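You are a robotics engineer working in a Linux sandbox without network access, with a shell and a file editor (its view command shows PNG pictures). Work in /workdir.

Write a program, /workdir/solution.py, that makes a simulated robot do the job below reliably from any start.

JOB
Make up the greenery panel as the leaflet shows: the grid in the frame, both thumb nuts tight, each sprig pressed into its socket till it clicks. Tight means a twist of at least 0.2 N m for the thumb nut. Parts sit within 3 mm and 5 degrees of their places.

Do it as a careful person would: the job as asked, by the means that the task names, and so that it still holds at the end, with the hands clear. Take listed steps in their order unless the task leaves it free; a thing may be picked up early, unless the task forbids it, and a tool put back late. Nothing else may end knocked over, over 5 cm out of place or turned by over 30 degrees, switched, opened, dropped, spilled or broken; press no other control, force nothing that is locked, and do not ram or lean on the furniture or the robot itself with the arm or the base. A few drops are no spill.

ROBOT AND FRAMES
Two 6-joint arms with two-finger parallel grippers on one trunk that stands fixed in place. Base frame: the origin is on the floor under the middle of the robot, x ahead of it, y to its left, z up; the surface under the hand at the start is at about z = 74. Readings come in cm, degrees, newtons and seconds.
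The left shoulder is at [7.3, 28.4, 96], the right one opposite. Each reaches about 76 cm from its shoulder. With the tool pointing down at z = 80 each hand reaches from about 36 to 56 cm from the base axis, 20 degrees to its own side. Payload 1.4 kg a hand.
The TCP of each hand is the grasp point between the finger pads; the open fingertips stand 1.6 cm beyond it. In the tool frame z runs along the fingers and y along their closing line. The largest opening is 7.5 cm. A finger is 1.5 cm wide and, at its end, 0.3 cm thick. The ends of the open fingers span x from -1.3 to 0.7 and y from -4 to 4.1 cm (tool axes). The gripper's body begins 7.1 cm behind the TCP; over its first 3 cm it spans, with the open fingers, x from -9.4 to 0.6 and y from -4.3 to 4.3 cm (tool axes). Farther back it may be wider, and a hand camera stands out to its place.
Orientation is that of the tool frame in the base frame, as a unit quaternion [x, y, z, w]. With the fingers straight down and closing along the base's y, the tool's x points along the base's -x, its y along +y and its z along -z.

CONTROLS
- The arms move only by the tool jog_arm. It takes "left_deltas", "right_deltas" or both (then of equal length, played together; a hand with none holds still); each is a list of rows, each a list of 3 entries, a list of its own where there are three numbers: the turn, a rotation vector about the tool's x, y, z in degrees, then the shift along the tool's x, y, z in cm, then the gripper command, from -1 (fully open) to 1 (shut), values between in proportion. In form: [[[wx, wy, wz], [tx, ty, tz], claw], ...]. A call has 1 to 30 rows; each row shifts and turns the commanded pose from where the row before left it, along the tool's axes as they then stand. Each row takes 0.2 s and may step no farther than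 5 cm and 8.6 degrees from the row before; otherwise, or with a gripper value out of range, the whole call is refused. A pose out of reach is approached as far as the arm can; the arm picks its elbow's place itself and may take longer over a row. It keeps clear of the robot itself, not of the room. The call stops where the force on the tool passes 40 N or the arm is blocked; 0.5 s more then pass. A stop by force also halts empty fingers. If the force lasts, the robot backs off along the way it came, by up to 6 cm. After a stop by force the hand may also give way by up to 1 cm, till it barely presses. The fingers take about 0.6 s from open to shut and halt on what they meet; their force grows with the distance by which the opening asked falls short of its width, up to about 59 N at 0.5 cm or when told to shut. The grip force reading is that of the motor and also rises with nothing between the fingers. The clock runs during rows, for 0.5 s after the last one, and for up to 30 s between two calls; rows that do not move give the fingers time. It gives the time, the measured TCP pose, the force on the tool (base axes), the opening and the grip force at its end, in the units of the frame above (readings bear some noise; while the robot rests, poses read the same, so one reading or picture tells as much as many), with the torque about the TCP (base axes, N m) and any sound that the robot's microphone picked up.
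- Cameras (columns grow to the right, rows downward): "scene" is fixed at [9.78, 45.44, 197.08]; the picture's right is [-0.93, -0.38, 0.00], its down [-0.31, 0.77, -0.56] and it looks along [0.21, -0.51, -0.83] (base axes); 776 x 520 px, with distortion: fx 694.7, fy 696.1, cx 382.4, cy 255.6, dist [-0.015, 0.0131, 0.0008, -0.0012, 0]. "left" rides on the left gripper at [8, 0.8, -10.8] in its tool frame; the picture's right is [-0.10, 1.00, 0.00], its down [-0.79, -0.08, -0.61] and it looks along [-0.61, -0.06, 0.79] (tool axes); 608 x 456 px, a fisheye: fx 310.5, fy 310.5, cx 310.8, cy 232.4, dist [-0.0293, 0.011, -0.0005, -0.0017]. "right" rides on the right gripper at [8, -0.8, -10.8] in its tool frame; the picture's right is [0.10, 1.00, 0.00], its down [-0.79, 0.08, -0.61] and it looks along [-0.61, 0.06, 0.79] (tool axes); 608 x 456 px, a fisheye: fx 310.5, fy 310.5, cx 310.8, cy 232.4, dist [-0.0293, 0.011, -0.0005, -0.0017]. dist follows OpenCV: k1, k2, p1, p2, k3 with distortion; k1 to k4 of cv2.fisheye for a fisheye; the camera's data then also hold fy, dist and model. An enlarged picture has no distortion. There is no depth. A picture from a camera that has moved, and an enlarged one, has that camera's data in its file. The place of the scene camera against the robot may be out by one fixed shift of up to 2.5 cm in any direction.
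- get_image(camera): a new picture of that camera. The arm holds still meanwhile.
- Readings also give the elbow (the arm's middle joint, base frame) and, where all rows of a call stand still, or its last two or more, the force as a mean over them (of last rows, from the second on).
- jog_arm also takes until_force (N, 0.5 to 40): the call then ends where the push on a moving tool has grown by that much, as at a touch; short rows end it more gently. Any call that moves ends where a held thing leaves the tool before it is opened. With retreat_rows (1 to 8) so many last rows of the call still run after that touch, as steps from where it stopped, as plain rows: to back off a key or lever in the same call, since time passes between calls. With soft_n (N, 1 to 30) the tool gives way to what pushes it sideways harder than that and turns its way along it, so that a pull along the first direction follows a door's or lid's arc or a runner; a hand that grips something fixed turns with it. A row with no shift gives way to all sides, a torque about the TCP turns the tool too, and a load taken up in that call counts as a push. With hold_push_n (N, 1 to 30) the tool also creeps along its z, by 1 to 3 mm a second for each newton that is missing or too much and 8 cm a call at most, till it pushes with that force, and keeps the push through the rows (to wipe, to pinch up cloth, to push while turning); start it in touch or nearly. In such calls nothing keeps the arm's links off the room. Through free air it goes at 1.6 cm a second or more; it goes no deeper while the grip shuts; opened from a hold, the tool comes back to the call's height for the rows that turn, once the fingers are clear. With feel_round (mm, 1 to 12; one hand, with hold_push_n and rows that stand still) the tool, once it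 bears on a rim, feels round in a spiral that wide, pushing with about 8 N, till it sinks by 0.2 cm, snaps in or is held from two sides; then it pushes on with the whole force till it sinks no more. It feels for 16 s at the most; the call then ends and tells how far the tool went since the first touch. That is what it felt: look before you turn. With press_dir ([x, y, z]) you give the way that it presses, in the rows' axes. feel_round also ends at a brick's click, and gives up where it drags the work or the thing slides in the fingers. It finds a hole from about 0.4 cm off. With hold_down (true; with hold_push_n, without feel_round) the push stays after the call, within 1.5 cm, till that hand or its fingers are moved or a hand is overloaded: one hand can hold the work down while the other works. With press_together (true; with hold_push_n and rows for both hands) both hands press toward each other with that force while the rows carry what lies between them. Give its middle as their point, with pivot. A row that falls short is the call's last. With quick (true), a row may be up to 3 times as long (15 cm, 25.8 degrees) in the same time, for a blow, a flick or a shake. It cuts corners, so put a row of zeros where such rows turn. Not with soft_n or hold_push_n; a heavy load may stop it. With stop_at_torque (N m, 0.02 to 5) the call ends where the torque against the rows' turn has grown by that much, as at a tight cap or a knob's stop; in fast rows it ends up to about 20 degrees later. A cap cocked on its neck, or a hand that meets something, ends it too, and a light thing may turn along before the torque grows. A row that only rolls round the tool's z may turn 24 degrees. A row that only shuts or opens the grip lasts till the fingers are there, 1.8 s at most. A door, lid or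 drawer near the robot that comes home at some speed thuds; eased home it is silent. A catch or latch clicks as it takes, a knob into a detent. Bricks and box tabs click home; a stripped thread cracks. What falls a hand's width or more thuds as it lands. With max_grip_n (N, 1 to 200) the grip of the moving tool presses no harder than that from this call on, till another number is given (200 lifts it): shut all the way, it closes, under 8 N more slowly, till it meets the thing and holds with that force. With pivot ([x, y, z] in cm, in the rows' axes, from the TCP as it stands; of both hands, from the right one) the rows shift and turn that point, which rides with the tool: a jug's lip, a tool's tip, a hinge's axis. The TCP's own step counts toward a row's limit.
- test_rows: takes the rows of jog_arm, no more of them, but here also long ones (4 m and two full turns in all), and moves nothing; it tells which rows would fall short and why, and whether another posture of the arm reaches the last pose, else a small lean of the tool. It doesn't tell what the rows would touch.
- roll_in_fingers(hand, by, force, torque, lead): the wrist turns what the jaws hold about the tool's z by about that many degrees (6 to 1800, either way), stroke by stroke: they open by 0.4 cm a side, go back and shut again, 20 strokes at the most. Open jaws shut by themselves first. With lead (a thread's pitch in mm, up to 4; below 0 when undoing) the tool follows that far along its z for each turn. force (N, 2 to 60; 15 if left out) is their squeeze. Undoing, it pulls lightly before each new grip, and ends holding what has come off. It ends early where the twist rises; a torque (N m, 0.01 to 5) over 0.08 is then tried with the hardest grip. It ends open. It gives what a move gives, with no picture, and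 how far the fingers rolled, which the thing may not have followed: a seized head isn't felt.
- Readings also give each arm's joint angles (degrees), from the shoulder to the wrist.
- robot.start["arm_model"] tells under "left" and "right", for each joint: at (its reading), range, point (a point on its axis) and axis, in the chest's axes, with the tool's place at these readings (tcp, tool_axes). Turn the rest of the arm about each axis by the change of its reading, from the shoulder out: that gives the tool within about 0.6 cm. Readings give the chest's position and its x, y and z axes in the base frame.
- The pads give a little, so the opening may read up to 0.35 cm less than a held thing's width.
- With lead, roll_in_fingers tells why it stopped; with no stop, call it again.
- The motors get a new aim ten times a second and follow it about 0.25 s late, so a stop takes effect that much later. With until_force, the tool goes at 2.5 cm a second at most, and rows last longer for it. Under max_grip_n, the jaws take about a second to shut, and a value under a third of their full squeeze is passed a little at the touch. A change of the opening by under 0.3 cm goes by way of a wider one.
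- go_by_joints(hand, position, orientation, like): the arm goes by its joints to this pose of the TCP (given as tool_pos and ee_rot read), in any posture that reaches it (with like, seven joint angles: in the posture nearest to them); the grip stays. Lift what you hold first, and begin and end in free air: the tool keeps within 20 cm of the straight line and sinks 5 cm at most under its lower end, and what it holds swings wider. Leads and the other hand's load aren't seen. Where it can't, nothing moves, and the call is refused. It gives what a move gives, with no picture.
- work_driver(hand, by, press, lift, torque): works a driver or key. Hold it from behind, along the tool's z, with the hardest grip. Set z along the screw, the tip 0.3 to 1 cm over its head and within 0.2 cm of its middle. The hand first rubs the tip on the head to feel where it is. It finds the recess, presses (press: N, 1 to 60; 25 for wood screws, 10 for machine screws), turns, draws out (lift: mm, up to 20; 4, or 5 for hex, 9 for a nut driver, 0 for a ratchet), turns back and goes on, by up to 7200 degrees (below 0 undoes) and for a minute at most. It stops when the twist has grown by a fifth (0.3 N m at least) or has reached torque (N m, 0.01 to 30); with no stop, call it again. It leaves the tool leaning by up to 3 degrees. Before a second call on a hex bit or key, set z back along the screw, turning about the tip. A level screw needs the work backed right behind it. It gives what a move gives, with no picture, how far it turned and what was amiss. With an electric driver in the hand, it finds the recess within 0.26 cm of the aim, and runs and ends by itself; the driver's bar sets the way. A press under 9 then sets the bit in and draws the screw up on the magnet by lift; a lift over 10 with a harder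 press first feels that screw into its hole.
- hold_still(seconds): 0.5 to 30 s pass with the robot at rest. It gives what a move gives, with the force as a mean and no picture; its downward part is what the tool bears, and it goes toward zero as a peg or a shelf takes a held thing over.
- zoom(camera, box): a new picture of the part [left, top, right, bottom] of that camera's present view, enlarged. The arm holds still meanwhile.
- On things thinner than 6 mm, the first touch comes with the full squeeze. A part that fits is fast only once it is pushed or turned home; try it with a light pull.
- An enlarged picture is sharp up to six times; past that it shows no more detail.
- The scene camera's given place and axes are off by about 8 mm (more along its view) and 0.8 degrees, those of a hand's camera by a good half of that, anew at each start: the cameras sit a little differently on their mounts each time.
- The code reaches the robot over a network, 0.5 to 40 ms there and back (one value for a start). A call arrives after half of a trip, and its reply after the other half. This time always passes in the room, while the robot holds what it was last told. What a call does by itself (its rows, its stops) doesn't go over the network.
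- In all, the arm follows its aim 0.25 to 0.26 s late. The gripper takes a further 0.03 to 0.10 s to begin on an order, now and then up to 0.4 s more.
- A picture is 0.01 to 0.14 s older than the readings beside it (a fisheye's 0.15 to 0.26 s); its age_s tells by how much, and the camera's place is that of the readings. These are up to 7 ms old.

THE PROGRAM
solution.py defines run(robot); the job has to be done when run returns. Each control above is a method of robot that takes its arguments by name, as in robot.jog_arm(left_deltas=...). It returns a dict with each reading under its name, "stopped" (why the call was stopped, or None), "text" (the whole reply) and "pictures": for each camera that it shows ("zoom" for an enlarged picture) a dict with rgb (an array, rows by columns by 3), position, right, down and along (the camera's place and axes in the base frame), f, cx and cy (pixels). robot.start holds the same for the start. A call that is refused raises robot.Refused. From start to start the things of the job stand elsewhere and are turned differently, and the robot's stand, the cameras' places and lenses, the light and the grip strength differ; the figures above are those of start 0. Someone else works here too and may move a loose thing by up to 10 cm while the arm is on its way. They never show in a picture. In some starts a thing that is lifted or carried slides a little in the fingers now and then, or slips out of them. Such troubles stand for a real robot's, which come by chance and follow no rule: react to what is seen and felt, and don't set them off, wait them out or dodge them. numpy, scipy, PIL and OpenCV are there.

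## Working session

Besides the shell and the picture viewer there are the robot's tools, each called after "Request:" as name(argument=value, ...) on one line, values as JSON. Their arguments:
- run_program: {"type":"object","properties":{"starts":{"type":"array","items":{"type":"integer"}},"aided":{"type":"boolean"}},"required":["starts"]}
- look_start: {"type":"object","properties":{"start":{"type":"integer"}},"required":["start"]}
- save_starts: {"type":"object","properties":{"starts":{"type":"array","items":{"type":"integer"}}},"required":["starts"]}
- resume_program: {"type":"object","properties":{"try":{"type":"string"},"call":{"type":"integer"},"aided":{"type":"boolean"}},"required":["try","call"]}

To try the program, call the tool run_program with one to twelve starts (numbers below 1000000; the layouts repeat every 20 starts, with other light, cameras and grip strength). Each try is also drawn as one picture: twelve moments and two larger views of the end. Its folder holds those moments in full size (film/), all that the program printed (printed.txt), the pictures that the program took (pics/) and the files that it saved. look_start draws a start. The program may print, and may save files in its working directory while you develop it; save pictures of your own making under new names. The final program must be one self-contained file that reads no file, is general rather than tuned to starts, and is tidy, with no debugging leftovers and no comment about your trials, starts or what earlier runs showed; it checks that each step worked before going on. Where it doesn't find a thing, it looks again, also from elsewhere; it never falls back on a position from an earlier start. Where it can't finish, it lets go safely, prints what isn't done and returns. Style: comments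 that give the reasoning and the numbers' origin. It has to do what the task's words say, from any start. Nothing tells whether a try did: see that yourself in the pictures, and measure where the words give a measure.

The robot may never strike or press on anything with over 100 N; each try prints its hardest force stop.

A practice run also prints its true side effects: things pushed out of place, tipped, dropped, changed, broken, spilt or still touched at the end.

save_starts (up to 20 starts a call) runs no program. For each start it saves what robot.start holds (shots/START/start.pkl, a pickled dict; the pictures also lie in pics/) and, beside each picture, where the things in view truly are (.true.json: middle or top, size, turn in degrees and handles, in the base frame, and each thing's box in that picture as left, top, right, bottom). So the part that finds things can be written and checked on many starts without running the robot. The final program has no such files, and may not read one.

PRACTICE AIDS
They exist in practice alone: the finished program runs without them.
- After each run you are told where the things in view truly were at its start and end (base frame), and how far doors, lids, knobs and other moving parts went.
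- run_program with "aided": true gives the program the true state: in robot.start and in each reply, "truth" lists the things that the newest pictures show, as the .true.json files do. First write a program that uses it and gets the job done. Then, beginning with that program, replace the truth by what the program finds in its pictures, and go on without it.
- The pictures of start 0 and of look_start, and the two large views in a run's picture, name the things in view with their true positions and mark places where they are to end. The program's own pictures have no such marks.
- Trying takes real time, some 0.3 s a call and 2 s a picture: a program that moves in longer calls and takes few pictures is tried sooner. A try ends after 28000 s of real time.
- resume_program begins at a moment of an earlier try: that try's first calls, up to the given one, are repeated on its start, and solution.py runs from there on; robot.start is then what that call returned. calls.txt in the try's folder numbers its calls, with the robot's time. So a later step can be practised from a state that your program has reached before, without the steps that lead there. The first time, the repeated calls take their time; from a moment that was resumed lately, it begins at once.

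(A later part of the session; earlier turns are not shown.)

```bash
cd /workdir && cat src/90_job.py
```

```text
# ---------------------------------------------------------------------------
# The job
# ---------------------------------------------------------------------------

GRID_MANNER = Manner(PINCH, 3.0, 4.0, (0,), range(0, 50, 10), 0)
GRID_POINTS = lattice(np.linspace(-12.7, 12.7, 9), np.linspace(-8, 8, 6), [0])
TIGHT = 0.38                           # N m: the 0.2 asked, and what friction may add to the reading


def pinch(heading, lean, foot):
    """Poses in which the fingertips hold an upright round thing and end level with its point foot."""
    R = hand_axes(heading, lean)
    drop = np.maximum(0.7 * sind(lean), -0.45 * sind(lean)) + 0.6 * cosd(lean)
    return pose(R, foot + np.multiply.outer(drop, UP) - R @ PINCH)


class Job(Handler):
    def __init__(self, robot):
        super().__init__(robot)
        self.studied, self.nuts, self.due = set(), {}, {}
        self.layer = None          # the arm that is calibrated on the frame and lays the grid
        self.mishaps = (Trouble, robot.Refused, ValueError)     # the last from a fit with nothing to go by

    def steps(self):
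        """The leaflet's steps in their order."""
        yield "finding the parts", self.survey
        yield "the grid in the frame", self.seat_grid
        for number in range(NUT.count):
            yield f"{NUT.name} {number + 1}", partial(self.fasten, number)
        for kind in PLANTING:
            for number in range(kind.count):
                yield f"{kind.name} {number + 1}", partial(self.plant, kind, number)
        yield "the last check", self.look_over

    def do(self):
        steps = list(self.steps())
        while steps and self.attempt(*steps[0], 6):
            del steps[0]
            checkpoint(self, len(steps))
        if self.busy:
            self.attempt("drawing back", partial(self.rest, self.busy), 3)
        print("Not done: " + ", ".join(name for name, _ in steps) if steps else "The panel is made up.")

    def attempt(self, name, step, times):
        for _ in range(times):
            try:
                log('==', name, self.arms[0].reply['time_s'], self.arms[1].reply['time_s'])
                step()
                return True
            except self.mishaps as trouble:
                print(f"{name}: {trouble}")
                log('TROUBLE', trouble)
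                self.let_go()
                self.doubt_grid()
        return False

    def let_go(self):
        """Empty the hand safely after a step has gone wrong."""
        arm, thing = self.busy, self.held
        if thing:
            thing.fitted |= arm.clicked
        for _ in range(2):
            with suppress(*self.mishaps):
                if self.held and not thing.fitted:
                    self.check_grip()
                    self.lay_down()
        if arm and arm.claw == 1:
            with suppress(*self.mishaps):
                if arm.gap > 0.5:      # there is no better place for it than right below
                    arm.lower(raised(arm.T, TABLE + 2 - arm.T[2, 3]), 6)
            with suppress(*self.mishaps):
                self.release(arm, manner(thing.kind) if thing else GRID_MANNER._replace(opening=max(arm.gap + 1.2, 3)))
            if thing:
                self.lost, thing.axis = thing, UP
                thing.centre[2] = TABLE + thing.kind.height + thing.fitted * (FRAME_FLOOR + SOCKET_TOP - STEM_LENGTH)

    # -- The grid -----------------------------------------------------------

    def plan_grid(self, grid):
        """The arm, its pose on one of the grid's sockets, and the grid's pose in the frame."""
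        index, heading, lean = lattice(range(len(SOCKETS)), HEADINGS, GRID_MANNER.leans).T
        sockets = SOCKETS[index.astype(int)]
        poses = pinch(heading, lean, np.column_stack([sockets, np.full(len(index), BAR + 0.2)]))
        # Best is a grip at the middle, where the grid hangs level, with an eye to either side of the camera.
        awkward = lean / 15 + norm(sockets) / 2 + np.abs(cosd(heading))
        plans = []
        for arm, turn in itertools.product(self.arms, (0, 180)):
            seat = flat_pose(0, 0, turn, FRAME_FLOOR)
            cost = awkward + sum(self.cost(arm, T @ poses, GRID_MANNER.opening) for T in (grid, self.frame.T @ seat))
            plans.append((cost.min() + 2 * (arm is not self.layer), arm, poses[cost.argmin()], seat))
        cost, *plan = min(plans, key=lambda plan: plan[0])
        if np.isinf(cost):
            raise Trouble("the grid is out of reach")
        return plan

    def locate_grid(self, arm, near):
        """The grid's pose, looked for near a pose and then everywhere."""
        for look in (lambda: self.views(arm, near[:3, 3], 27, 2), self.look_round):
            for pic in look():
                fit = seek_panel(pic, Grid, [near] + [match_from_above(pic, Grid, TABLE + z) for z in (0, FRAME_RIM)])
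                if fit:
                    return fit.T
        raise Trouble("the grid is nowhere to be seen")

    def is_seated(self, grid):
        """Both eyes are round their studs and down on the back board; on a stud's top one is 1.8 cm higher."""
        eyes = np.abs(apply(inv(self.frame.T) @ grid, [[STUD_X, 0, 0], [-STUD_X, 0, 0]]))
        log('eyes', eyes.ravel())
        return bool(np.all(np.abs(eyes - [STUD_X, 0, FRAME_FLOOR]) < [0.7, 0.7, 0.45]))

    def seat_grid(self):
        for _ in range(4):
            self.loose_grid = self.locate_grid(self.layer or self.plan_grid(self.loose_grid)[0], self.loose_grid)
            if self.is_seated(self.loose_grid):
                self.grid = Panel(Grid, self.loose_grid, TABLE + FRAME_FLOOR)
                return
            arm, grip, seat = self.plan_grid(self.loose_grid)
            if arm is not self.layer:
                self.calibrate(self.views(arm, self.frame.T[:3, 3], 27, 4), self.frame)
                self.layer = arm
            if self.take_grid(arm, grip):
                self.lay_grid(arm, inv(grip), seat)
        raise Trouble("the grid does not go down over the studs")

    def take_grid(self, arm, grip):
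        arm.set_gap(GRID_MANNER.opening)
        self.travel(arm, raised(self.loose_grid @ grip, 5))
        for height in (1.8, 0):
            fit = fit_panel(arm.look(), Grid, self.loose_grid)
            if not fit:
                return False
            self.loose_grid = fit.T
            arm.settle(raised(fit.T @ grip, height))
        arm.shut(200)
        if arm.gap < SOCKET_RADIUS:
            raise Trouble("the fingers missed the grid")
        arm.move_by(3 * UP, 0.7)
        arm.pause()
        return True

    def lay_grid(self, arm, in_hand, seat):
        """Carry the held grid to the frame and lower its eyes over the studs."""

        def held(pics):
            fit = fit_near(pics, Grid, arm.T @ in_hand, (4, 4), 0.5, 0.5, (1.0, 0.6, 0.35, 0.2, 0.12))
            log('held', fit.count, fit.support, fit.x)
            if arm.gap < SOCKET_RADIUS or fit.support < 0.35:
                raise Trouble("the grid slipped in the fingers")
            return inv(arm.T) @ fit.T

        in_hand, frame = held([arm.look()]), self.frame.T
        try:
            self.draw_out(arm, apply(arm.T @ in_hand, GRID_POINTS))
            self.travel(arm, raised(frame @ seat @ inv(in_hand), 3.2), apply(in_hand, GRID_POINTS))
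            for attempt in range(8):
                zooms = [arm.zoom(apply(frame, [x, 0, STUD_TOP]), 3) for x in (STUD_X, -STUD_X)]
                in_hand = held([arm.look(), *zooms])
                # Two lines of sight fix the studs' place; their direction is known from the whole frame.
                fit = fit_near(zooms, Studs, self.frame.T, (0, 0.1), 0.3, 0, (0.7, 0.4, 0.2, 0.1))
                log('studs', fit.count, fit.support, fit.x)
                if fit.support > 0.3:
                    frame = fit.T
                home = frame @ seat @ inv(in_hand)
                arm.settle(raised(home, STUD_TOP - FRAME_FLOOR + 0.3), 0.06, 0.25)
                log('settled', rotvec((arm.T @ inv(home))[:3, :3]), (arm.T - home)[:3, 3])
                # Every other look only brings the eyes close over the studs.
                if attempt % 2 and arm.feel_down(raised(home, -0.2)) < 0.6:
                    break
        finally:
            self.loose_grid = arm.T @ in_hand
        log('left', (arm.T - home)[:3, 3], arm.value('wrist_force'), arm.reply['stopped'])
        self.release(arm, GRID_MANNER)

    def draw_out(self, arm, points):
        """Bring the held grid out from under the robot's base plate, by the shortest way that leaves it room."""
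        if self.room.top(points).max() >= PLATE_TOP:
            ways = lattice(range(-14, 15), range(-14, 15), [0])
            moved = points + ways[:, None]
            clash = np.maximum(self.skyline(moved, 0.5) - moved[..., 2], 0).max(1).reshape(29, 29)
            arm.move_by(ways[np.argmin(5 * ndimage.maximum_filter(clash, 3).ravel() + norm(ways))])

    def study(self, arm):
        """Calibrate an arm on the seated grid before it first works there."""
        if arm in self.studied:
            return
        grid = self.grid
        grid.shape = PlantedGrid([apply(inv(grid.T), sprig.centre) for sprig in self.planted])
        pics = list(self.views(arm, grid.T[:3, 3], 24, 4, (0, 15, 30)))
        if pics and self.planted and not self.studied:
            self.track_panel(pics)
        self.calibrate(pics, grid)
        for sprig in self.planted if pics else ():     # a head in its place scores 0.5 or more, a bare socket about 0
            if head_scores(pics, sprig.kind, sprig.centre[None], self.twins(sprig))[0] < 0.3:
                log('MISSING', sprig.kind.name, sprig.centre)
                self.lost, sprig.fitted = sprig, False
        self.sockets = [(apply(grid.T, [*xy, SOCKET_TOP - 0.6]), SOCKET_RADIUS + 0.1) for xy in SOCKETS]
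        self.studied.add(arm)

    def track_panel(self, pics):
        """Find the planted panel: a pull on a sprig can leave it shifted, or perched on one of its stops."""
        grid, ways = self.grid, lattice(np.linspace(-4, 4, 17), np.linspace(-4, 4, 17), [0, 0.5])
        best = sum(head_scores(pics, sprig.kind, sprig.centre + ways) for sprig in self.planted).argmax()
        fit = max((fit_near(pics, grid.shape, shift(way) @ grid.T, (3, 3), 2, 2, (1.5, 1.0, 0.6, 0.35, 0.2))
                   for way in (ZERO, ways[best])), key=lambda fit: fit.support)
        log('perch', fit.support, (fit.T - grid.T)[:3, 3], fit.x[:3], ways[best])
        if fit.support < 0.3:      # even among all the heads, a true fit has about 0.4
            raise Trouble("the panel is not where it lay")
        if np.any(np.abs(fit.T - grid.T)[:3, 3] > [0.8, 0.8, 0.35]):
            for thing in self.things:
                if thing.fitted:
                    thing.centre[:2] = apply(fit.T @ inv(grid.T), thing.centre)[:2]
            grid.rest = grid.rest @ inv(grid.T) @ fit.T

    def nearness(self, point):
        """How near a point of the grid, as it was seated, is to the right arm's side, where most parts lie."""
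        return -norm(apply(self.loose_grid, point) - shoulder("right"))

    def doubt_grid(self):
        """Have the seated grid measured anew: the frame has a little play between its stops."""
        if self.studied:
            self.grid, self.studied = Panel(Grid, self.grid.T, TABLE + FRAME_FLOOR), set()

    def on_grid(self, arm, zoom, point):
        """Where a point of the seated grid lies, as the hand's camera sees it now."""
        fit = fit_near([arm.look(), zoom], Grid, self.grid.T, (0.15, 0.3), 0.2, 0.06, (0.5, 0.3, 0.2, 0.12))
        log(' grid', fit.count, fit.support, fit.x)
        return apply(fit.T, point)

    # -- The nuts -----------------------------------------------------------

    def fasten(self, number):
        """Fit a nut. The stud farther from the parts gets the first choice of nuts."""
        x = sorted((STUD_X, -STUD_X), key=lambda x: self.nearness([x, 0, 0]))[number]
        if x not in self.nuts:
            self.nuts[x] = self.set_nut(x)
        self.tighten(x)
        self.doubt_grid()

    def set_nut(self, x):
        """Put a nut on a stud, where it sinks by 0.38 cm before its thread begins."""
        top = [x, 0, STUD_TOP - FRAME_FLOOR]
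        self.fetch(NUT, apply(self.grid.T, top))
        arm, nut = self.busy, self.held

        def find_stud(zoom, _):
            return pinpoint(zoom, Stud, self.on_grid(arm, zoom, top), 0.15, (0.3, 0.15, 0.1))

        stud = self.mate(apply(self.grid.T, top), find_stud, 0.24)
        if not self.is_mated(stud) or self.held_foot()[2] < stud[2] - 0.75:
            arm.move_by(2 * UP, 0.5)
            raise Trouble("the nut went down beside its stud")
        # Its thread is started while it is still pressed on; a loose nut is easily wiped off.
        turns = pose(about(2, np.arange(-8, -130, -8)), self.held_foot()) @ shift(-self.held_foot()) @ arm.T
        free = np.cumprod(self.cost(arm, turns, NUT_MANNER.opening) < 2.5).sum()
        arm.follow([arm.T, *turns[:free]], 4.5, 8.5)
        log('started', free, arm.value('wrist_force'), self.held_foot() - stud)
        self.release(arm, NUT_MANNER._replace(hover=0))
        nut.fitted, nut.axis, nut.centre = True, UP, stud + (EYE_TOP + NUT.height - top[2]) * UP
        return nut

    def stroke(self, arm, nut):
        """The hand poses of the longest clockwise stroke round a nut.

        At a lean of 12 degrees the wrist stays nearly over the nut; more lean reaches farther.
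        """
        offset, strokes = nut.centre - shoulder(arm.hand), [(-np.inf, [])]
        headings = atan2d(offset[1], offset[0]) + np.arange(104, -105, -8)
        for lean in (12, 0, 20, 28, 36):
            poses = pinch(headings, np.full(len(headings), lean), nut.centre - 0.4 * UP)
            runs, count = ndimage.label(self.cost(arm, raised(poses, 1), NUT_MANNER.opening, nut) < 2.5)
            strokes += [(np.sum(runs == run) - abs(lean - 12) / 4, poses[runs == run]) for run in range(1, count + 1)]
        return max(strokes, key=lambda stroke: stroke[0])[1]

    def tighten(self, x):
        """Run the nut down stroke by stroke (6.3 turns), then twist it tight in small steps."""
        nut = self.nuts[x]
        arm = max(self.arms, key=lambda arm: len(self.stroke(arm, nut)) * (1.5 if arm is self.busy else 1))
        self.study(arm)
        stroke = self.stroke(arm, nut)
        if len(stroke) < 6:
            raise Trouble("there is no room to turn the nut")
        log('stroke', len(stroke), stroke[0][:3, 2])

        def grip_afresh(force):
            arm.set_gap(NUT_MANNER.opening)
            arm.follow(stroke[norm((stroke - arm.T)[:, :3, 1]).argmin()::-1], 4.5, 8.5)
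            arm.settle(stroke[0], 0.2)
            arm.shut(force)
            if arm.gap < NUT.radius:
                self.nuts.pop(x).fitted = False
                raise Trouble("the nut is not on its stud")

        # In a wide turn the fingers stray by up to 1.5 cm, so that is made above the nut.
        if norm(arm.T[:3, 3] - nut.centre) > 2.5 or norm(rotvec((inv(arm.T) @ stroke)[:, :3, :3])).min() > 30:
            self.travel(arm, raised(stroke[0], 2.5))
        turned = 0
        while turned < 4500:
            grip_afresh(30)
            # The hand sinks with the nut, and at first presses it into its thread.
            sinking = np.linspace(0, 0.1, len(stroke) - 1) + 0.15 * (turned < 360)
            arm.follow(raised(stroke[1:], -sinking[:, None]), 4.5, 8.5, stop_at_torque=0.25)
            turned += 8 * (len(stroke) - 1)
            log(' turned', turned, arm.value('wrist_force'), arm.value('moment')[2], arm.gap, bool(arm.reply['stopped']))
            if arm.reply["stopped"] or turned > 2600:
                grip_afresh(200)
                if self.twist(arm, nut):
                    break
        else:
            raise Trouble("the nut does not get tight")
        self.release(arm, NUT_MANNER)
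        if turned < 2000 and not self.is_down(arm, x):
            raise Trouble("the nut is not down on the grid")

    def is_down(self, arm, x):
        """Whether a nut is seen to lie on its eye; at the start of its thread it is 0.63 cm higher."""
        zoom = arm.zoom(self.nuts[x].centre, 4)
        seat = shift(self.on_grid(arm, zoom, [x, 0, EYE_TOP + NUT.height]))
        fit = fit_near([zoom], Nut, seat, (1, 0), 0.01, 0.5, (0.6, 0.3, 0.2))
        log('nut', fit.support, fit.x)
        return fit.support > 0.35 and fit.x[5] < 0.45

    @staticmethod
    def twist(arm, nut):
        """Turn by 2 degrees at a time; True once the nut has twice in a row stood up to TIGHT."""
        step = pose(about(2, -2), nut.centre) @ shift(-nut.centre)
        torques = [0]
        for _ in range(18):
            arm.move(step @ arm.T)
            torques.append(arm.value("moment")[2])
            if min(torques[-2:]) > TIGHT:
                break
        log('twist', torques)
        return min(torques[-2:]) > TIGHT

    # -- The sprigs ---------------------------------------------------------

    def plant(self, kind, number):
        """Fit a sprig. The sockets farthest from the parts come first, so that none is later in the hand's way."""
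        self.due[sorted(((*xy, SOCKET_TOP) for xy in PLANTING[kind]), key=self.nearness)[number]] = kind
        self.make_good()

    def look_over(self):
        """See that every sprig is still in its socket, and fit again any that is not."""
        self.doubt_grid()
        self.study(self.busy or self.layer)
        self.make_good()

    def make_good(self):
        """End with a sprig fast in each socket that is due so far."""
        for _ in range(3):
            for arm in self.arms:
                for place in arm.pops:
                    self.secure(arm, place)
                    arm.pops = [other for other in arm.pops if other is not place]
            for top in self.due:
                if not self.sprig_in(top):
                    self.fill(top, self.due[top])
            if all(map(self.sprig_in, self.due)) and not any(arm.pops for arm in self.arms):
                return
        raise Trouble("a sprig keeps coming loose")

    def sprig_in(self, top):
        socket = apply(self.grid.T, top)
        return next((thing for thing in self.things if thing.fitted and norm((thing.centre - socket)[:2]) < 2), None)

    def secure(self, arm, place):
        """Find the sprig whose catch let go near a place: it has left its socket, or it clicks when pressed."""
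        tops = sorted(filter(self.sprig_in, self.due), key=lambda top: norm(apply(self.grid.T, top) - place))
        self.doubt_grid()
        self.study(arm)
        for top in tops[:4] if all(map(self.sprig_in, tops)) else ():
            sprig, socket = self.sprig_in(top), apply(self.grid.T, top)
            plan = self.plan(sprig, socket)
            log('SECURE', sprig.kind.name, sprig.centre, plan.cost)
            sprig.fitted = self.take(plan) and self.is_mated(socket)
            was_loose = not sprig.fitted or self.press(plan.arm, socket)
            log('SECURED', sprig.fitted, was_loose)
            if self.held:
                self.release(plan.arm, SPRIG_MANNER)
            if was_loose:
                self.lost = sprig
                break
        self.doubt_grid()

    def fill(self, top, kind):
        self.fetch(kind, apply(self.grid.T, top))
        arm = self.busy

        def find_socket(zoom, near):
            socket = pinpoint(zoom, Socket, near, 0.25, (0.5, 0.3, 0.15, 0.1))
            if socket is near and self.in_frame(self.held):
                raise Trouble("the panel has moved with the sprig that was lifted from it")
            return socket

        for _ in range(2):         # it may have gone down beside the socket
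            if self.press(arm, self.mate(apply(self.grid.T, top), find_socket, 0.5)):
                self.held.fitted = True
                self.release(arm, SPRIG_MANNER._replace(opening=5.2))
                return
            arm.move_by(3.5 * UP, 0.5)
        raise Trouble(f"the {kind.name} does not click")

    def press(self, arm, socket):
        """Press the held sprig home; True if it has clicked, which takes about 7 N, more if the stem rubs."""
        for last in (False, False, True):
            home = self.upright(arm.T[:3, :3], [*self.held_foot()[:2], socket[2] - STEM_LENGTH])
            arm.ease_down(raised(home, -0.6), 18)
            log(' press', (arm.T - home)[:3, 3], rotvec((inv(home) @ arm.T)[:3, :3]), int(lean_of(home)), arm.value('wrist_force'), arm.clicked, len(arm.strain))
            beside = arm.T[2, 3] < home[2, 3] - 0.42      # the hand's give at 18 N accounts for 0.3 cm
            arm.relax()
            if arm.clicked or beside or last:
                break
            for force in (2, SQUEEZE):     # it leans in the socket, and rights itself in a slack grip
                arm.shut(force)
                log(' RIGHTED', arm.clicked, arm.gap, arm.value('grasp_force'), (arm.T - home)[:3, 3])
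            self.check_grip()
        return arm.clicked


def run(robot):
    Job(robot).do()
```

```bash
cd /workdir && cat src/85_handle.py
```

```text
# ---------------------------------------------------------------------------
# Handling nuts and sprigs
# ---------------------------------------------------------------------------

# How each is handled: where its head's middle lies in the tool frame, the jaws' opening before
# the grip, how far the hand hovers from it, the tilts at which it may be left on the table, and
# the hand's leans for fitting it. Only from 20 degrees on does the camera see a sprig's stem.
Manner = namedtuple("Manner", "hold opening hover rests leans best_lean")
NUT_MANNER = Manner(np.array([0.05, 0, 0.85]), 3.6, 2.5, (0, 20, NUT_REST, 90, 110), range(-36, 50, 12), 12)
SPRIG_MANNER = Manner(np.array([-0.3, 0, 0.3]), 5.6, 4.5, (SPRIG_REST, 66, 90, 100, 136), range(20, 70, 8), 28)
PINCH = np.array([0.0, 0.0, 1.0])  # the middle of the fingertips' flat ends, in the tool frame
SQUEEZE = 40                       # N; neither part is harmed, and a ball turns less in a firm grip
REGRIP = 7                         # the cost of laying a thing down and taking it again

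# A way to take a thing; grip is the hand's pose in the thing's frame.
Plan = namedtuple("Plan", "cost arm thing grip")


def manner(kind):
    return NUT_MANNER if kind == NUT else SPRIG_MANNER


def grips(kind, leans, sides):
    """Hand poses round a thing in its own frame, a row of all headings for each lean and sideways tilt."""
    lean, side, heading = lattice(leans, [0] if kind == NUT else sides, HEADINGS).T.reshape(3, -1, len(HEADINGS))
    R = about(2, heading) @ about(0, side) @ hand_axes(0, lean)
    return pose(R, -R @ manner(kind).hold)


def lean_of(poses):
    return atan2d(-poses[..., 2, 0], -poses[..., 2, 2])


def awkwardness(kind, poses):
    """A cost for hand poses on an upright thing that stray from the best lean or tilt sideways."""
    return np.abs(lean_of(poses) - manner(kind).best_lean) / 16 + 5 * np.abs(poses[..., 2, 1])


def backed(T, distance):
    """Tool poses drawn back as steeply upward as the fingers can slide past what lies between them."""
    return shift(distance * unit(UP - T[..., 2:3, 1] * T[..., :3, 1])) @ T


def resting_height(kind, tilt):
    """How high the head's middle is when a thing at this tilt touches the table."""
    if kind == NUT:
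        head, foot_radius = 0.6 * abs(cosd(tilt)) + kind.radius * sind(tilt), NECK_RADIUS
    else:
        head, foot_radius = WHITE.radius, STEM_RADIUS
    return max(head, kind.height * cosd(tilt) + foot_radius * sind(tilt))


def least_tilt(kind, grips):
    """How nearly upright a thing in these grips can be laid down. At the table the hand can lean from -26 to 50."""
    rests, lean = np.array([*manner(kind).rests, 180]), lean_of(grips)
    return rests[np.searchsorted(rests, np.abs(lean - np.clip(lean, -26, 50)))] - rests[0]


class Handler(Cell):
    held = in_hand = None          # the nut or sprig in the busy hand, and its pose in the tool frame
    plain = False                  # whether the last look showed which way it points
    lost = None                    # one that has just left the fingers

    # -- Finding ------------------------------------------------------------

    def recognise(self, pics, thing, within, least=LIKELY):
        """Put a thing where the pictures show one of its kind that no other accounts for."""
        others = [other.centre for other in self.things if other is not thing]
        low, high = np.clip(thing.centre[:2] + [[-within], [within]], WORK_LOW, WORK_HIGH)
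        found = []
        for score, place in find_heads(pics, thing.kind, low, high + 0.1, self.planted, self.twins(thing)):
            score -= 0.15 * (self.room.top(place) > TABLE + 3)     # there stands other work, in like colours
            if score > least and all(norm(place - other) > 2.8 for other in others):
                found.append((score - 0.02 * min(norm(place - thing.centre), 8), place))
        if found:
            thing.centre = max(found, key=lambda candidate: candidate[0])[1]
        return bool(found)

    def search(self, thing):
        """Look for a thing all over the table. Where the two cameras disagree, one of them has to be sure."""
        pics = self.look_round()
        witnesses = [(pics, LIKELY)] + [([pic for pic in pics if pic.arm is arm], CERTAIN) for arm in self.arms]
        if not any(self.recognise(some, thing, np.inf, least) for some, least in witnesses):
            self.things.remove(thing)
            raise Trouble(f"a {thing.kind.name} is nowhere to be seen")

    def locate(self, arm, thing):
        """Measure a loose thing's place and axis in close views; False if it was elsewhere."""
        expected = thing.centre
        views = ((pic, arm.zoom(expected, 6)) for pic in self.views(arm, expected, 19, 4, (0, 15, 30, 45)))
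        pics, zooms = [], []
        for pic, zoom in views:
            pics, zooms = [*pics, pic], [*zooms, zoom]
            if len(pics) > 1 and self.recognise(pics, thing, 13):
                break
        else:
            self.search(thing)
            return False
        for other in self.things:      # someone may have moved a neighbour, by up to 10 cm
            if not other.fitted and 0 < norm(other.centre - thing.centre) < 16:
                if head_scores(pics, other.kind, other.centre[None])[0] < 0.2:
                    self.recognise(pics, other, 11, CERTAIN)
        if norm((thing.centre - expected)[:2]) > 2.2:
            log('MOVED', expected, thing.centre)
            if thing.kind != NUT and not self.in_frame(thing):
                self.halt(arm, thing)
            return False
        measure = self.measure_nut if thing.kind == NUT else partial(self.measure_sprig, thing)
        fit = measure(zooms, thing.centre)
        # A fallen or unclear one has to be seen from more sides.
        if fit.T[2, 2] < cosd(10) or fit.support < (0.8 if thing.kind == NUT else 0.6):
            fit = measure(zooms + [zoom for _, zoom in views], fit.T[:3, 3])
        thing.centre, thing.axis = fit.T[:3, 3], UP if fit.T[2, 2] > cosd(10) else fit.T[:3, 2]
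        if thing.kind != NUT and thing.centre[2] < TABLE + 2.7 and abs(thing.axis[2] - cosd(SPRIG_REST)) < 0.15:
            thing.axis = sind(SPRIG_REST) * unit(thing.axis * [1, 1, 0]) + cosd(SPRIG_REST) * UP
        log('located', thing.kind.name, thing.centre, thing.axis, fit.support)
        return fit.support > 0.35

    def halt(self, arm, thing):
        """Watch a sprig that has moved. If it is rolling, stop it between the fingers: by itself it hardly slows."""
        G = grips(thing.kind, (10, 28, 46), [0]).reshape(-1, 4, 4)
        speed = ZERO
        for _ in range(6):
            poses = shift(thing.centre + 4 * speed) @ G       # about 4 s pass till the fingers can close there
            cost = self.cost(arm, raised(poses, 6), FULL_GAP, thing) + norm(norm((G - arm.T)[:, :3, :3]))
            cost += np.minimum(self.cost(arm, poses, FULL_GAP, thing), 4)
            if cost.min() > 10:
                return
            self.travel(arm, raised(poses[cost.argmin()], 6))
            sightings = [self.spot(arm, thing), self.spot(arm, thing)]
            if None in sightings:
                return
            (before, then), (place, now) = sightings
            speed = (place - before) / (now - then)
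            log('speed', speed, place)
            if norm(speed) < 0.12:
                return
            T = shift(place + 2 * speed) @ G[cost.argmin()]
            if norm((T - arm.T)[:2, 3]) < 4 and self.cost(arm, T[None], FULL_GAP, thing)[0] < 6:
                arm.follow([raised(T, 4), T])
                arm.shut(SQUEEZE)
                log('HALTED', arm.gap)
                thing.centre, speed = apply(arm.T, SPRIG_MANNER.hold), ZERO
                self.set_free(arm, thing.kind)

    def spot(self, arm, thing):
        """Where a sprig is if it lies on the table, and the time; None if the camera does not show it."""
        arm.pause(3)
        pic = arm.look()
        if not self.recognise([pic], thing, 9):
            return None
        guess = shift(pic.on_plane(pic.project(thing.centre), TABLE + WHITE.radius))
        return fit_near([pic], Head(thing.kind), guess, (0, 0), 1, 0, (0.9, 0.6, 0.5)).T[:3, 3], arm.reply["time_s"]

    @staticmethod
    def measure_nut(zooms, centre):
        """The best fit of a nut in any of the ways in which it can rest."""
        fits = []
        for tilt, heading in [(0, 0), (180, 0), *lattice([NUT_REST, 90], HEADINGS[::3])]:
            fit = fit_near(zooms, Nut, pose(about(2, heading) @ about(1, tilt), centre), (0, 0), 1, 1, (1.0, 0.6))
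            fit = fit_near(zooms, Nut, fit.T, (10, 0), 1, 1, (0.5, 0.4, 0.3))
            # The views disagree by up to 0.15 cm, so each of them judges it by itself.
            verdicts = [fit_near([zoom], Nut, fit.T, (2, 0), 0.15, 0.15, (0.4, 0.2, 0.2)).support for zoom in zooms]
            fit.support = np.mean(verdicts)
            fits.append(fit)
        return max(fits, key=lambda fit: fit.support + 0.02 * fit.T[2, 2])

    def measure_sprig(self, thing, zooms, centre):
        kind, alone = thing.kind, [zoom.without(self.twins(thing)) for zoom in zooms]
        head = fit_near(alone, Head(kind), shift(centre), (0, 0), 1, 1, (1.2, 0.8, 0.6))
        centre = head.T[:3, 3]
        scores = stem_scores([zoom.without(self.planted) for zoom in zooms], kind, centre) + 0.05 * DIRECTIONS[:, 2]
        log('stem', scores[0], scores.max(), DIRECTIONS[scores.argmax()])
        scores[0] = max(scores[0], 0) + 0.35      # most stand upright, and the holder hides the stem
        scores[centre[2] - kind.height * DIRECTIONS[:, 2] < TABLE - 0.8] = -np.inf
        axis = DIRECTIONS[scores.argmax()]
        if axis[2] > cosd(10):
            return head
        head = fit_near(alone, Head(kind), pose(swing(UP, axis), centre), (0, 0), 1, 1, (0.8, 0.6))
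        stem = fit_stem(zooms, kind, head.T[:3, 3], scores)
        log('stem fit', stem.count, stem.support, stem.T[:3, 2], stem.x[3:])
        return stem if stem.support > 0.4 and stem.count > 30 else head

    # -- Choosing a grip ----------------------------------------------------

    def grip_cost(self, arm, poses, thing):
        """The cost of hand poses on a thing, with the way to and from them."""
        how = manner(thing.kind)
        return np.maximum(*(self.cost(arm, backed(poses, d), how.opening, thing) for d in (0, how.hover / 2)))

    def fitting_cost(self, arm, poses, thing, foot):
        """The cost of hand poses that hold a thing with its foot on a stud or socket."""
        sunk, leans = raised(poses, 0 if thing.kind == NUT else -STEM_LENGTH), manner(thing.kind).leans
        beyond = np.abs(lean_of(poses) - np.clip(lean_of(poses), leans[0] - 4, leans[-1] + 4))
        return (self.grip_cost(arm, sunk, thing) + 6 * self.hidden(arm, poses, foot)
                + awkwardness(thing.kind, poses) + beyond)

    def plan(self, thing, foot):
        """The best way to take a thing whose foot is to go to a point.

        Where no grip suits both ends, one is chosen from which it can be laid down more handily.
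        """
        how, goal, plans = manner(thing.kind), shift(foot + thing.kind.height * UP), []
        G = grips(thing.kind, how.leans, np.arange(-45, 50, 15))
        for arm in self.arms:
            cost = self.grip_cost(arm, thing.T @ G, thing) + self.hidden(arm, thing.T @ G, thing.centre)
            able = np.isfinite(cost.min(1))
            if able.any():
                cost[able] += self.fitting_cost(arm, goal @ G[able], thing, foot).min(1)[:, None]
                plans.append(Plan(cost.min(), arm, thing, G.reshape(-1, 4, 4)[cost.argmin()]))
        # Only the very fingertips get at a sprig that has fallen between planted ones.
        for side, hold, price in ((30, how.hold, REGRIP), (45, PINCH, REGRIP + 4)):
            G = grips(thing.kind, np.arange(-150, 210, 12), np.arange(-side, side + 1, 15)) @ shift(how.hold - hold)
            for arm in self.arms if all(plan.cost > price for plan in plans) else ():
                cost = (self.grip_cost(arm, thing.T @ G, thing) + awkwardness(thing.kind, G) / 4
                        + least_tilt(thing.kind, G) / 25 + price)
                plans.append(Plan(cost.min(), arm, thing, G.reshape(-1, 4, 4)[cost.argmin()]))
        return min(plans, key=lambda plan: (plan.cost + (plan.arm is not self.busy),
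                                            norm(thing.centre - shoulder(plan.arm.hand))))

    # -- Taking, carrying and laying down -----------------------------------

    def fetch(self, kind, foot):
        """End with a thing of this kind in a hand that can bring its foot to the point."""
        loose = [thing for thing in self.things if thing.kind == kind and not thing.fitted]
        if self.lost in loose:     # it may be rolling away
            loose, self.lost = [self.lost], None
        if not loose:
            loose = [Thing(kind, foot)]
            self.things += loose
            self.search(*loose)
        plan = min((self.plan(thing, foot) for thing in loose), key=lambda plan: plan.cost)
        for attempt in range(6):
            self.pick_up(plan, foot)
            if self.is_mated(foot) or (self.plain or attempt > 3) and self.fitting_pose(foot)[0] < 12:
                return
            self.lay_down()
            plan = self.plan(plan.thing, foot)
        raise Trouble(f"no good grip on a {kind.name} was found")

    def pick_up(self, plan, foot):
        thing = plan.thing
        for _ in range(8):
            arm = plan.arm
            self.study(arm)
            found = self.locate(arm, thing)
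            plan = self.plan(thing, foot)
            log('plan', plan.cost, plan.arm.hand, -plan.grip[2, :3])
            if found and np.isinf(plan.cost):
                raise Trouble(f"a {thing.kind.name} is out of reach")
            neighbour = found and self.in_the_way(plan)
            if neighbour:
                log('ASIDE', neighbour.kind.name, neighbour.centre)
                self.pick_up(self.plan(neighbour, foot), foot)
                self.lay_down()
            elif found and plan.arm is arm and self.take(plan):
                if not self.is_mated(foot):     # one that has fallen into its place would lift the panel
                    arm.move_by(3 * self.way_out(thing), 0.7)
                    self.inspect()
                return
        raise Trouble(f"a {thing.kind.name} could not be gripped")

    def way_out(self, thing):
        """The direction in which to lift a thing: straight up, unless it lies under the heads of fitted sprigs."""
        ways = DIRECTIONS[DIRECTIONS[:, 2] > 0.45]
        paths, cost = thing.centre + np.linspace(0.5, 3, 6)[:, None, None] * ways, -0.5 * ways[:, 2]
        for other in self.things:
            overlap = other.kind.radius + thing.kind.radius - norm(paths - other.centre)
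            cost += other.fitted * np.maximum(overlap, 0).mean(0)
        return ways[cost.argmin()]

    def in_the_way(self, plan):
        """A standing sprig that the hand or a lower thing would brush: toppled, it may roll off the table."""
        thing = plan.thing
        hand = apply(thing.T @ plan.grip, hand_points(plan.arm.hand, manner(thing.kind).opening)[0])
        for other in self.things:
            if not other.fitted and other.kind != NUT and other.centre[2] > max(thing.centre[2] + 0.8, TABLE + 3):
                gaps = [norm(centre - other.centre) - radius - 0.4 for centre, radius in thing.balls()]
                if min(*gaps, norm(hand - other.centre).min()) < other.kind.radius + 0.3:
                    return other
        return None

    def take(self, plan):
        """Grip a thing; False if it is no longer where it was seen."""
        arm, thing, how = plan.arm, plan.thing, manner(plan.thing.kind)
        shape, reaches = (Nut, (0.6, 0.3, 0.2)) if thing.kind == NUT else (Head(thing.kind), (0.9, 0.6, 0.5))
        arm.set_gap(how.opening)
        self.travel(arm, backed(thing.T @ plan.grip, how.hover))
        for hovering in (True, False):     # a look from just above it, and one when it is between the fingers
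            zoom = arm.zoom(thing.centre, 4.5).without(self.twins(thing))
            fit = fit_near([zoom], shape, thing.T, (0, 0), 0.25, 0.15, reaches)
            log('take', fit.support, fit.x[3:])
            if fit.support > 0.35:
                thing.centre = fit.T[:3, 3]
            elif hovering:         # if only its background hides it, it will show from another side
                self.blocked.append(thing.T @ plan.grip)
                return False
            T = thing.T @ plan.grip
            T = raised(T, max(0, TABLE + 0.2 - apply(T, hand_points(arm.hand, how.opening)[0])[:, 2].min()))
            if not (arm.settle(T) if self.clearance(arm, T, how.opening, thing) > 0.5 else arm.feel_to(T)):
                self.blocked.append(T)
                arm.move(backed(T, how.hover))
                return False
        arm.clicked = False
        arm.shut(SQUEEZE)
        log('gap', arm.gap, apply(inv(arm.T), thing.centre))
        if arm.gap < 1.3 * thing.kind.radius:
            self.release(arm, how)
            return False
        self.things.remove(thing)
        self.held, self.in_hand = thing, inv(arm.T) @ thing.T
        self.in_hand[1, 3] = 0     # the jaws centre it
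        return True

    def release(self, arm, how):
        """Open the jaws and draw the hand back; what it held is noted where it is left."""
        if self.held:
            T = arm.T @ self.in_hand
            self.held.centre, self.held.axis = T[:3, 3], T[:3, 2]
            self.things.append(self.held)
            self.held = None
        arm.set_gap(how.opening)
        arm.move(backed(arm.T, how.hover))

    def check_grip(self):
        if self.busy.gap < 1.3 * self.held.kind.radius:
            raise Trouble(f"a {self.held.kind.name} slipped out of the fingers")

    def inspect(self):
        """Measure how the held thing lies in the hand, as it may have slid; gives the picture."""
        self.check_grip()
        arm, kind, T = self.busy, self.held.kind, self.busy.T
        pic = arm.zoom(apply(T @ self.in_hand, -1.4 * UP), kind.radius + 2.3)

        def fit_in_hand(shape, spread, reaches, turn=0):
            H = pose(about(1, turn) @ self.in_hand[:3, :3], self.in_hand[:3, 3])
            fit = Fit([pic], shape, lambda x: T @ pose(rot(x[:3]) @ H[:3, :3], H[:3, 3] + x[3:]), spread, reaches)
            log(' inhand', fit.count, fit.support, fit.x)
            return fit

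        if kind == NUT:
            fit = fit_in_hand(Nut, [1, 6, 0, 0.2, 0.1, 0.2], (0.6, 0.3, 0.2, 0.12))
            others = (fit_in_hand(Nut, [1, 12, 0, 0.4, 0.1, 0.4], (1.2, 0.6, 0.3, 0.2, 0.12), turn)
                      for turn in range(-180, 180, 15))
        else:
            head = fit_in_hand(Head(kind), [0, 0, 0, 0.3, 0.01, 0.3], (0.9, 0.6, 0.5))
            if head.support > 0.3:
                self.in_hand = inv(T) @ head.T
            # The leaves leave the head's middle in doubt by 0.1 cm, which must not be taken for a tilt.
            fit = fit_in_hand(Stem(kind), [4, 2, 4, 0.12, 0.06, 0.12], (0.5, 0.4, 0.25, 0.15, 0.1))
            centre = apply(T, self.in_hand[:3, 3])
            others = (fit_stem([pic], kind, centre, stem_scores([pic], kind, centre) + 0.1 * DIRECTIONS @ axis)
                      for axis in [fit.T[:3, 2]])
        if fit.support < (0.75 if kind == NUT else 0.55):      # it is not as it seemed: look for it all round
            other = max(others, key=lambda other: other.support)
            log(' OTHER', other.count, other.support, angle_between(other.T[:3, 2], fit.T[:3, 2]))
            if other.support > fit.support + 0.1 and other.count > fit.count:
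                fit = other
        self.plain = fit.support > 0.4 and fit.count >= 12
        if self.plain:
            self.in_hand = inv(T) @ fit.T
        return pic

    def upright(self, R, foot):
        """The hand pose nearest to the axes R that stands the held thing upright on a point."""
        R = swing(R @ self.in_hand[:3, 2], UP) @ R
        return pose(R, foot - R @ apply(self.in_hand, -self.held.kind.height * UP))

    def fitting_pose(self, foot):
        """The cheapest hand pose that stands the held thing on a stud or socket, after its cost."""
        poses = pose(about(2, HEADINGS), foot) @ self.upright(self.busy.T[:3, :3], ZERO)
        cost = self.fitting_cost(self.busy, poses, self.held, foot) - self.busy.margin(poses) / 50
        return cost.min(), poses[cost.argmin()]

    def carry(self, goal):
        kind = self.held.kind
        self.travel(self.busy, goal, apply(self.in_hand, [-kind.height * UP, *kind.radius * DIRECTIONS[::100]]))
        self.check_grip()

    def held_foot(self):
        return apply(self.busy.T @ self.in_hand, -self.held.kind.height * UP)

    def is_mated(self, target):
        """Whether the held thing stands on a stud or in a socket; beside one, its foot is 0.9 cm or more off."""
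        offset = self.held_foot() - target
        return norm(offset[:2]) < 0.55 and offset[2] < 0 and (self.busy.T @ self.in_hand)[2, 2] > cosd(15)

    def mate(self, target, find, depth):
        """Bring the held thing's foot onto a stud or into a socket, till it has sunk by depth.

        That needs it within 0.2 cm, so find(picture, target) measures the target in the same
        picture as the thing. Gives the target as last measured.
        """
        arm = self.busy
        if self.is_mated(target):
            return target
        self.carry(raised(self.fitting_pose(target)[1], 1))
        for width in (2, 3, 4, 3, 4):
            target = find(self.inspect(), target)
            T = self.upright(arm.T[:3, :3], target)
            if self.fitting_cost(arm, T[None], self.held, target)[0] > 20:
                raise Trouble(f"the {self.held.kind.name} has turned in the fingers")
            sight = unit(target - (T @ arm.errors.mount())[:3, 3])
            T = shift(-0.06 * unit(sight * [1, 1, 0])) @ T      # as it lands it skids away from the camera
            arm.settle(raised(T, 0.55))
            arm.ease_down(raised(T, -0.9), 7)
            log(' sunk', (arm.T - T)[:3, 3], arm.value('wrist_force'))
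            height = arm.T[2, 3] - T[2, 3]
            if height > -depth:
                arm.relax()
                arm.feel_round(width)
                log(' felt', (arm.T - T)[:3, 3], arm.value('wrist_force'))
            self.check_grip()
            if T[2, 3] - arm.T[2, 3] > depth or arm.clicked:
                return target
            # If it met the rim early, its foot is farther from the camera than it seemed. 0.1 cm is the hand's give.
            self.in_hand[:3, 3] += np.clip((height + 0.1) / -sight[2], -0.4, 0.4) * sight @ T[:3, :3]
            log(' RIM', height)
            arm.move_by(1.6 * UP)
            arm.pause()
        raise Trouble(f"the {self.held.kind.name} does not go into place")

    def free_spots(self, arm):
        """Places on the table with room all round that are handy for the arm, 4 cm or more apart."""
        spots, space = self.room.cells[::4, ::4].reshape(-1, 3), self.room.elbow_room[::4, ::4].ravel()
        for other in self.things:
            space = np.minimum(space, norm(spots[:, :2] - other.centre[:2]) - other.kind.radius)
        merit = (np.minimum(space, 8) - np.maximum(np.abs(norm((spots - shoulder(arm.hand))[:, :2]) - 38) - 8, 0) / 3
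                 - norm(spots - self.grid.T[:3, 3]) / 30)
        for _ in range(5):
            best = merit.argmax()
            yield spots[best], space[best]
            merit[norm(spots - spots[best]) < 3.9] = -np.inf

    def lay_down(self):
        """Lay the held thing on a free part of the table, so that it is easy to take again.

        A sprig that rests on its stem can only roll round the tip, within 6.5 cm of that.
        """
        arm, thing, how = self.busy, self.held, manner(self.held.kind)
        on_panel = raised(self.grid.T, STUD_TOP + thing.kind.height) @ grips(thing.kind, [28], [0])
        handicaps = {taker: min(self.cost(taker, on_panel, how.opening).min(), 3) for taker in self.arms}
        turns, options = about(2, HEADINGS[::2]), []
        for (spot, space), tilt in itertools.product(self.free_spots(arm), how.rests):
            overhang = thing.kind.height * sind(tilt) if tilt < 90 else 0
            lying = pose(turns, spot) @ pose(about(1, tilt), [overhang, 0, resting_height(thing.kind, tilt)])
            poses = lying[:, None] @ pose(turns, ZERO) @ inv(self.in_hand)
            next_grips = lying @ grips(thing.kind, [tilt - 26], [0])[0, len(HEADINGS) // 2]
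            again = np.min([self.grip_cost(taker, next_grips, thing) + more for taker, more in handicaps.items()], 0)
            cost = (self.grip_cost(arm, poses, thing) + tilt / 6 + 3 * np.abs(poses[..., 2, 1])
                    + np.minimum(again, 8)[:, None] + 2 * max(7 - space, 0))
            options.append((cost.min(), poses.reshape(-1, 4, 4)[cost.argmin()]))
        cost, T = min(options, key=lambda option: option[0])
        log('lay', cost, (T @ self.in_hand)[:3, 3], (T @ self.in_hand)[:3, 2])
        if np.isinf(cost):
            raise Trouble(f"there is no place to lay the {thing.kind.name} down")
        self.carry(raised(T, 2.3))     # clear of the table even if its stem points down unseen
        arm.feel_to(raised(T, 0.8))
        arm.ease_down(raised(T, -0.7), 4)
        arm.relax()
        self.set_free(arm, thing.kind)

    def set_free(self, arm, kind):
        """Let go of a thing on the table; the barely opened fingers first stop any rolling."""
        for play in (0.6, 2.6):
            arm.set_gap(2 * kind.radius + play)
        self.release(arm, manner(kind)._replace(opening=arm.gap))
```

```bash
cd /workdir && cat src/60_arm.py | sed -n '/^class Arm/,$p'
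```

```text
class Arm:
    """One arm with its camera. Poses given to it and read from T are true ones, not readings."""

    def __init__(self, robot, hand):
        self.robot, self.hand = robot, hand
        self.errors = ArmErrors(hand)
        self.lens = Picture(robot.start["pictures"][hand], None)
        self.tint = table_colour(self.lens.rgb)
        self.claw = -1.0
        self.clicked = False       # whether a socket's catch has taken since the hand last took a thing
        self.pops = []             # where the hand was when a catch let go
        self.strain = []           # the (turn, shift) steps that have taken the command away from the hand
        self.read(robot.start)

    def read(self, reply):
        self.reply = reply
        self.reading = pose(Rotation.from_quat(self.value("ee_rot")).as_matrix(), self.value("tool_pos"))
        self.q = inverse(self.hand, self.reading)     # finer than the rounded joint angles
        self.gap = self.value("finger_gap")
        return self.listen(reply)

    def listen(self, reply):
        for sound in re.findall("snap|pop", "".join(re.findall("heard.*", reply["text"]))):
            self.clicked, here = sound == "snap", self.T[:3, 3]
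            self.pops = [place for place in self.pops if norm(place - here) > 2] + [here] * (sound == "pop")
        return reply

    def value(self, name):
        return self.reply[f"{self.hand}_{name}"]

    @property
    def T(self):
        return self.errors.tool(self.q)

    def jog(self, steps, **options):
        """Play (turn, shift) rows, 30 to a call, until they end or a call is stopped or falls short."""
        rows = [[list(map(float, turn)), list(map(float, move)), self.claw] for turn, move in steps]
        for first in range(0, len(rows), 30):
            self.read(self.robot.jog_arm(**{f"{self.hand}_deltas": rows[first:first + 30]}, **options))
            if "left the tool" in (self.reply["stopped"] or ""):
                raise Trouble(f"what the {self.hand} hand held has slipped out")
            if self.reply["stopped"] or "out of reach" in self.reply["text"]:
                break
        return self.reply

    def follow(self, path, stride=3.0, turn=8.0, **options):
        """Go through the poses in straight pieces, at most stride cm and turn degrees a row."""
        steps, here, self.strain = [], self.reading, []
        for there in self.errors.reading(np.array(path)):
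            way, spin = there[:3, 3] - here[:3, 3], rotvec(here[:3, :3].T @ there[:3, :3])
            n = int(max(norm(way) / stride, norm(spin) / turn)) + 1
            steps += [(spin / n, way / n @ here[:3, :3] @ rot(spin * i / n)) for i in range(n)]
            here = there
        return self.jog(steps, **options)

    def move(self, T, stride=1.5, **options):
        return self.follow([T], stride, **options)

    def move_by(self, way, stride=1.5, **options):
        n = int(norm(way) / stride) + 1
        return self.jog([(ZERO, np.divide(way, n) @ self.T[:3, :3])] * n, **options)

    def settle(self, T, within=0.1, degrees=0.7):
        """Go to T; small corrections take out the 1 to 2 mm that friction leaves. False if something is in the way."""
        for _ in range(5):
            off = inv(self.T) @ T
            spin = rotvec(off[:3, :3])
            touching = norm(self.value("wrist_force")) > 14
            if norm((T - self.T)[:3, 3] * [1, 1, 0.5]) < within and norm(spin) < degrees or touching and self.is_at(T):
                break
            if norm(off[:3, 3]) > 0.4 or norm(spin) > 2:
                self.move(T, 0.7)
            else:
                self.jog([(0.7 * spin, 0.7 * off[:3, 3])])
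            if self.reply["stopped"] or not self.is_at(T):
                log('BLOCKED', (self.T - T)[:3, 3], self.value('wrist_force'))
                return False
        return True

    def feel_to(self, T):
        """Go slowly to T where the hand may meet something; whether it got there."""
        for _ in range(2):         # a brush that is over at once stops a call as well
            if not self.move(T, 0.2, until_force=10)["stopped"]:
                break
        log('FELT', (self.T - T)[:3, 3], self.value('wrist_force'), bool(self.reply['stopped']))
        return norm((self.T - T)[:3, 3]) < 0.45

    def lower(self, T, force):
        """Go straight down to the height of T or till it pushes with force; gives the height still left."""
        for _ in range(2):
            left = self.T[2, 3] - T[2, 3]
            if left > 0.05 and not self.move_by(-left * UP, 0.2, until_force=force)["stopped"]:
                break
        return self.T[2, 3] - T[2, 3]

    def feel_round(self, millimetres):
        """Press lightly downward and seek the way in."""
        self.jog([(ZERO, ZERO)] * 2, hold_push_n=4, feel_round=millimetres, press_dir=(-self.T[2, :3]).tolist())

    def feel_down(self, T):
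        """Lower toward T, feeling round if it bears too early; gives the height still left."""
        if self.lower(T, 5) > 0.6:
            self.feel_round(3)
        return self.T[2, 3] - T[2, 3]

    def ease_down(self, T, force):
        """Sink toward T in short steps, till it is there, pushes with force or clicks.

        A step into something adds up to 5 N, and at rest friction shows as up to 3 N. The hand
        gives way to what pushes it sideways harder than that. The wrist bends by some degrees
        under the push, which each step turns back: a sprig that leans does not click.
        """
        unloaded, start = np.clip(self.value("wrist_force")[2], -3, 3), self.T
        for count in range(22):
            off, push = (T - self.T)[:3, 3], np.array(self.value("wrist_force"))
            if off[2] > -0.05 or self.clicked or count and push[2] - unloaded > force:
                break
            way = [*(0.6 * off + 0.02 * (push - np.clip(push, -3, 3)))[:2], -0.16]
            step = np.array([0.6 * rotvec((inv(self.T) @ T)[:3, :3]), way @ self.T[:3, :3]])
            self.jog([step])
            self.strain.append(step)
        gone = inv(start) @ self.T
        self.strain.append(-np.array([rotvec(gone[:3, :3]), gone[:3, 3]]))

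    def relax(self):
        """Stop pushing after ease_down; else the hand jumps by centimetres as it comes free."""
        strain, self.strain = sum(self.strain), []
        log(' relax', strain.ravel())
        self.jog([-strain / 5] * 5)
        log(' relaxed', self.value('wrist_force'))

    def pause(self, rows=1):
        """Stand still; a hand camera's picture is up to 0.26 s old."""
        return self.jog([(ZERO, ZERO)] * rows)

    def set_gap(self, gap):
        self.claw = float(np.clip(1 - 2 * gap / FULL_GAP, -1, 1))
        for _ in range(3):
            if abs(self.gap - gap) > 0.15:
                self.pause()

    def shut(self, force):
        self.claw = 1.0
        return self.jog([(ZERO, ZERO)] * 2, max_grip_n=force)

    def look(self):
        reply = self.listen(self.robot.get_image(camera=self.hand))
        return Picture(reply["pictures"][self.hand], self.tint, self)

    def zoom(self, point, radius):
        """An enlarged picture of the room within radius of a point."""
        centre = apply(inv(self.T @ self.errors.mount()), point)
        uv = self.lens.pixels(centre + radius * np.array([[1, 0, 0], [-1, 0, 0], [0, 1, 0], [0, -1, 0]]))
        box = np.clip([uv.min(0), uv.max(0)], [[0, 0], [8, 8]], [self.lens.size - 8, self.lens.size])
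        reply = self.listen(self.robot.zoom(camera=self.hand, box=box.ravel().tolist()))
        return Picture(reply["pictures"]["zoom"], self.tint, self)

    def station(self, azimuth, radius, z, heading=0.0, lean=0.0):
        """A tool pose given round the shoulder; heading counts from the arm's own direction."""
        return pose(hand_axes(azimuth + heading, lean),
                    shoulder(self.hand) * [1, 1, 0] + [radius * cosd(azimuth), radius * sind(azimuth), z])

    def sweep(self, start, end):
        """Poses from start to end, about a row apart, with all joints turning and the height changing evenly."""
        ends, count = inverse(self.hand, self.errors.reading(np.array([start, end]))), 20
        for _ in range(2):
            path = self.errors.tool(np.linspace(*ends, count))
            path[:, 2, 3] = np.linspace(start[2, 3], end[2, 3], count)
            steps = inv(path[:-1]) @ path[1:]
            count = int(count * max(*norm(steps[:, :3, 3]) / 3.8, *norm(rotvec(steps[:, :3, :3])) / 8)) + 2
        outward = unit((path[:, :3, 3] - shoulder(self.hand)) * [1, 1, 0])
        for _ in range(4):
            path[:, :3, 3] += outward * np.maximum(1.5 - self.body_clearance(self.errors.reading(path)), 0)[:, None]
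        return path

    def body_clearance(self, readings):
        """How far the camera is from where the robot stops it: 11 cm from the arm's foot and 2 cm from the plate."""
        camera = (readings @ [9.0, 0, -12.8, 1])[..., :3]
        off_plate = camera - np.clip(camera, [*PLATE_LOW, 0], [*PLATE_HIGH, PLATE_TOP])
        return np.minimum(norm((camera - shoulder(self.hand))[..., :2]) - 11, norm(off_plate) - 2)

    def margin(self, poses):
        """The joints' least distance from their stops, in the poses and a little above them; 0 or less if barred."""
        readings = self.errors.reading(poses)
        margin = np.minimum(*(joint_margin(inverse(self.hand, raised(readings, z))) for z in (0, 3.5)))
        return margin * (self.body_clearance(readings) > 1.5)

    def is_at(self, T):
        off = inv(self.T) @ T
        return norm(off[:3, 3]) < 1.2 and norm(rotvec(off[:3, :3])) < 4

    def reachable(self, poses):
        """The poses, drawn in toward the shoulder and tilted as far as the joints' ranges demand."""
        inward = unit((shoulder(self.hand) - poses[:, :3, 3]) * [1, 1, 0])
        for _ in range(40):
            q = inverse(self.hand, self.errors.reading(poses))
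            too_far = q[:, 2:3] < JOINT_LOW[2]
            if not too_far.any():
                break
            poses = shift(0.4 * too_far * inward) @ poses
        return self.errors.tool(np.clip(q, JOINT_LOW, JOINT_HIGH))

    def shy(self):
        """Back away upward and toward the middle of the arm's reach: nothing stands there."""
        offset = (self.T[:3, 3] - shoulder(self.hand)) * [1, 1, 0]
        self.move_by(np.clip(32 - norm(offset), -4, 4) * unit(offset) + 3 * UP, 1.0)
```

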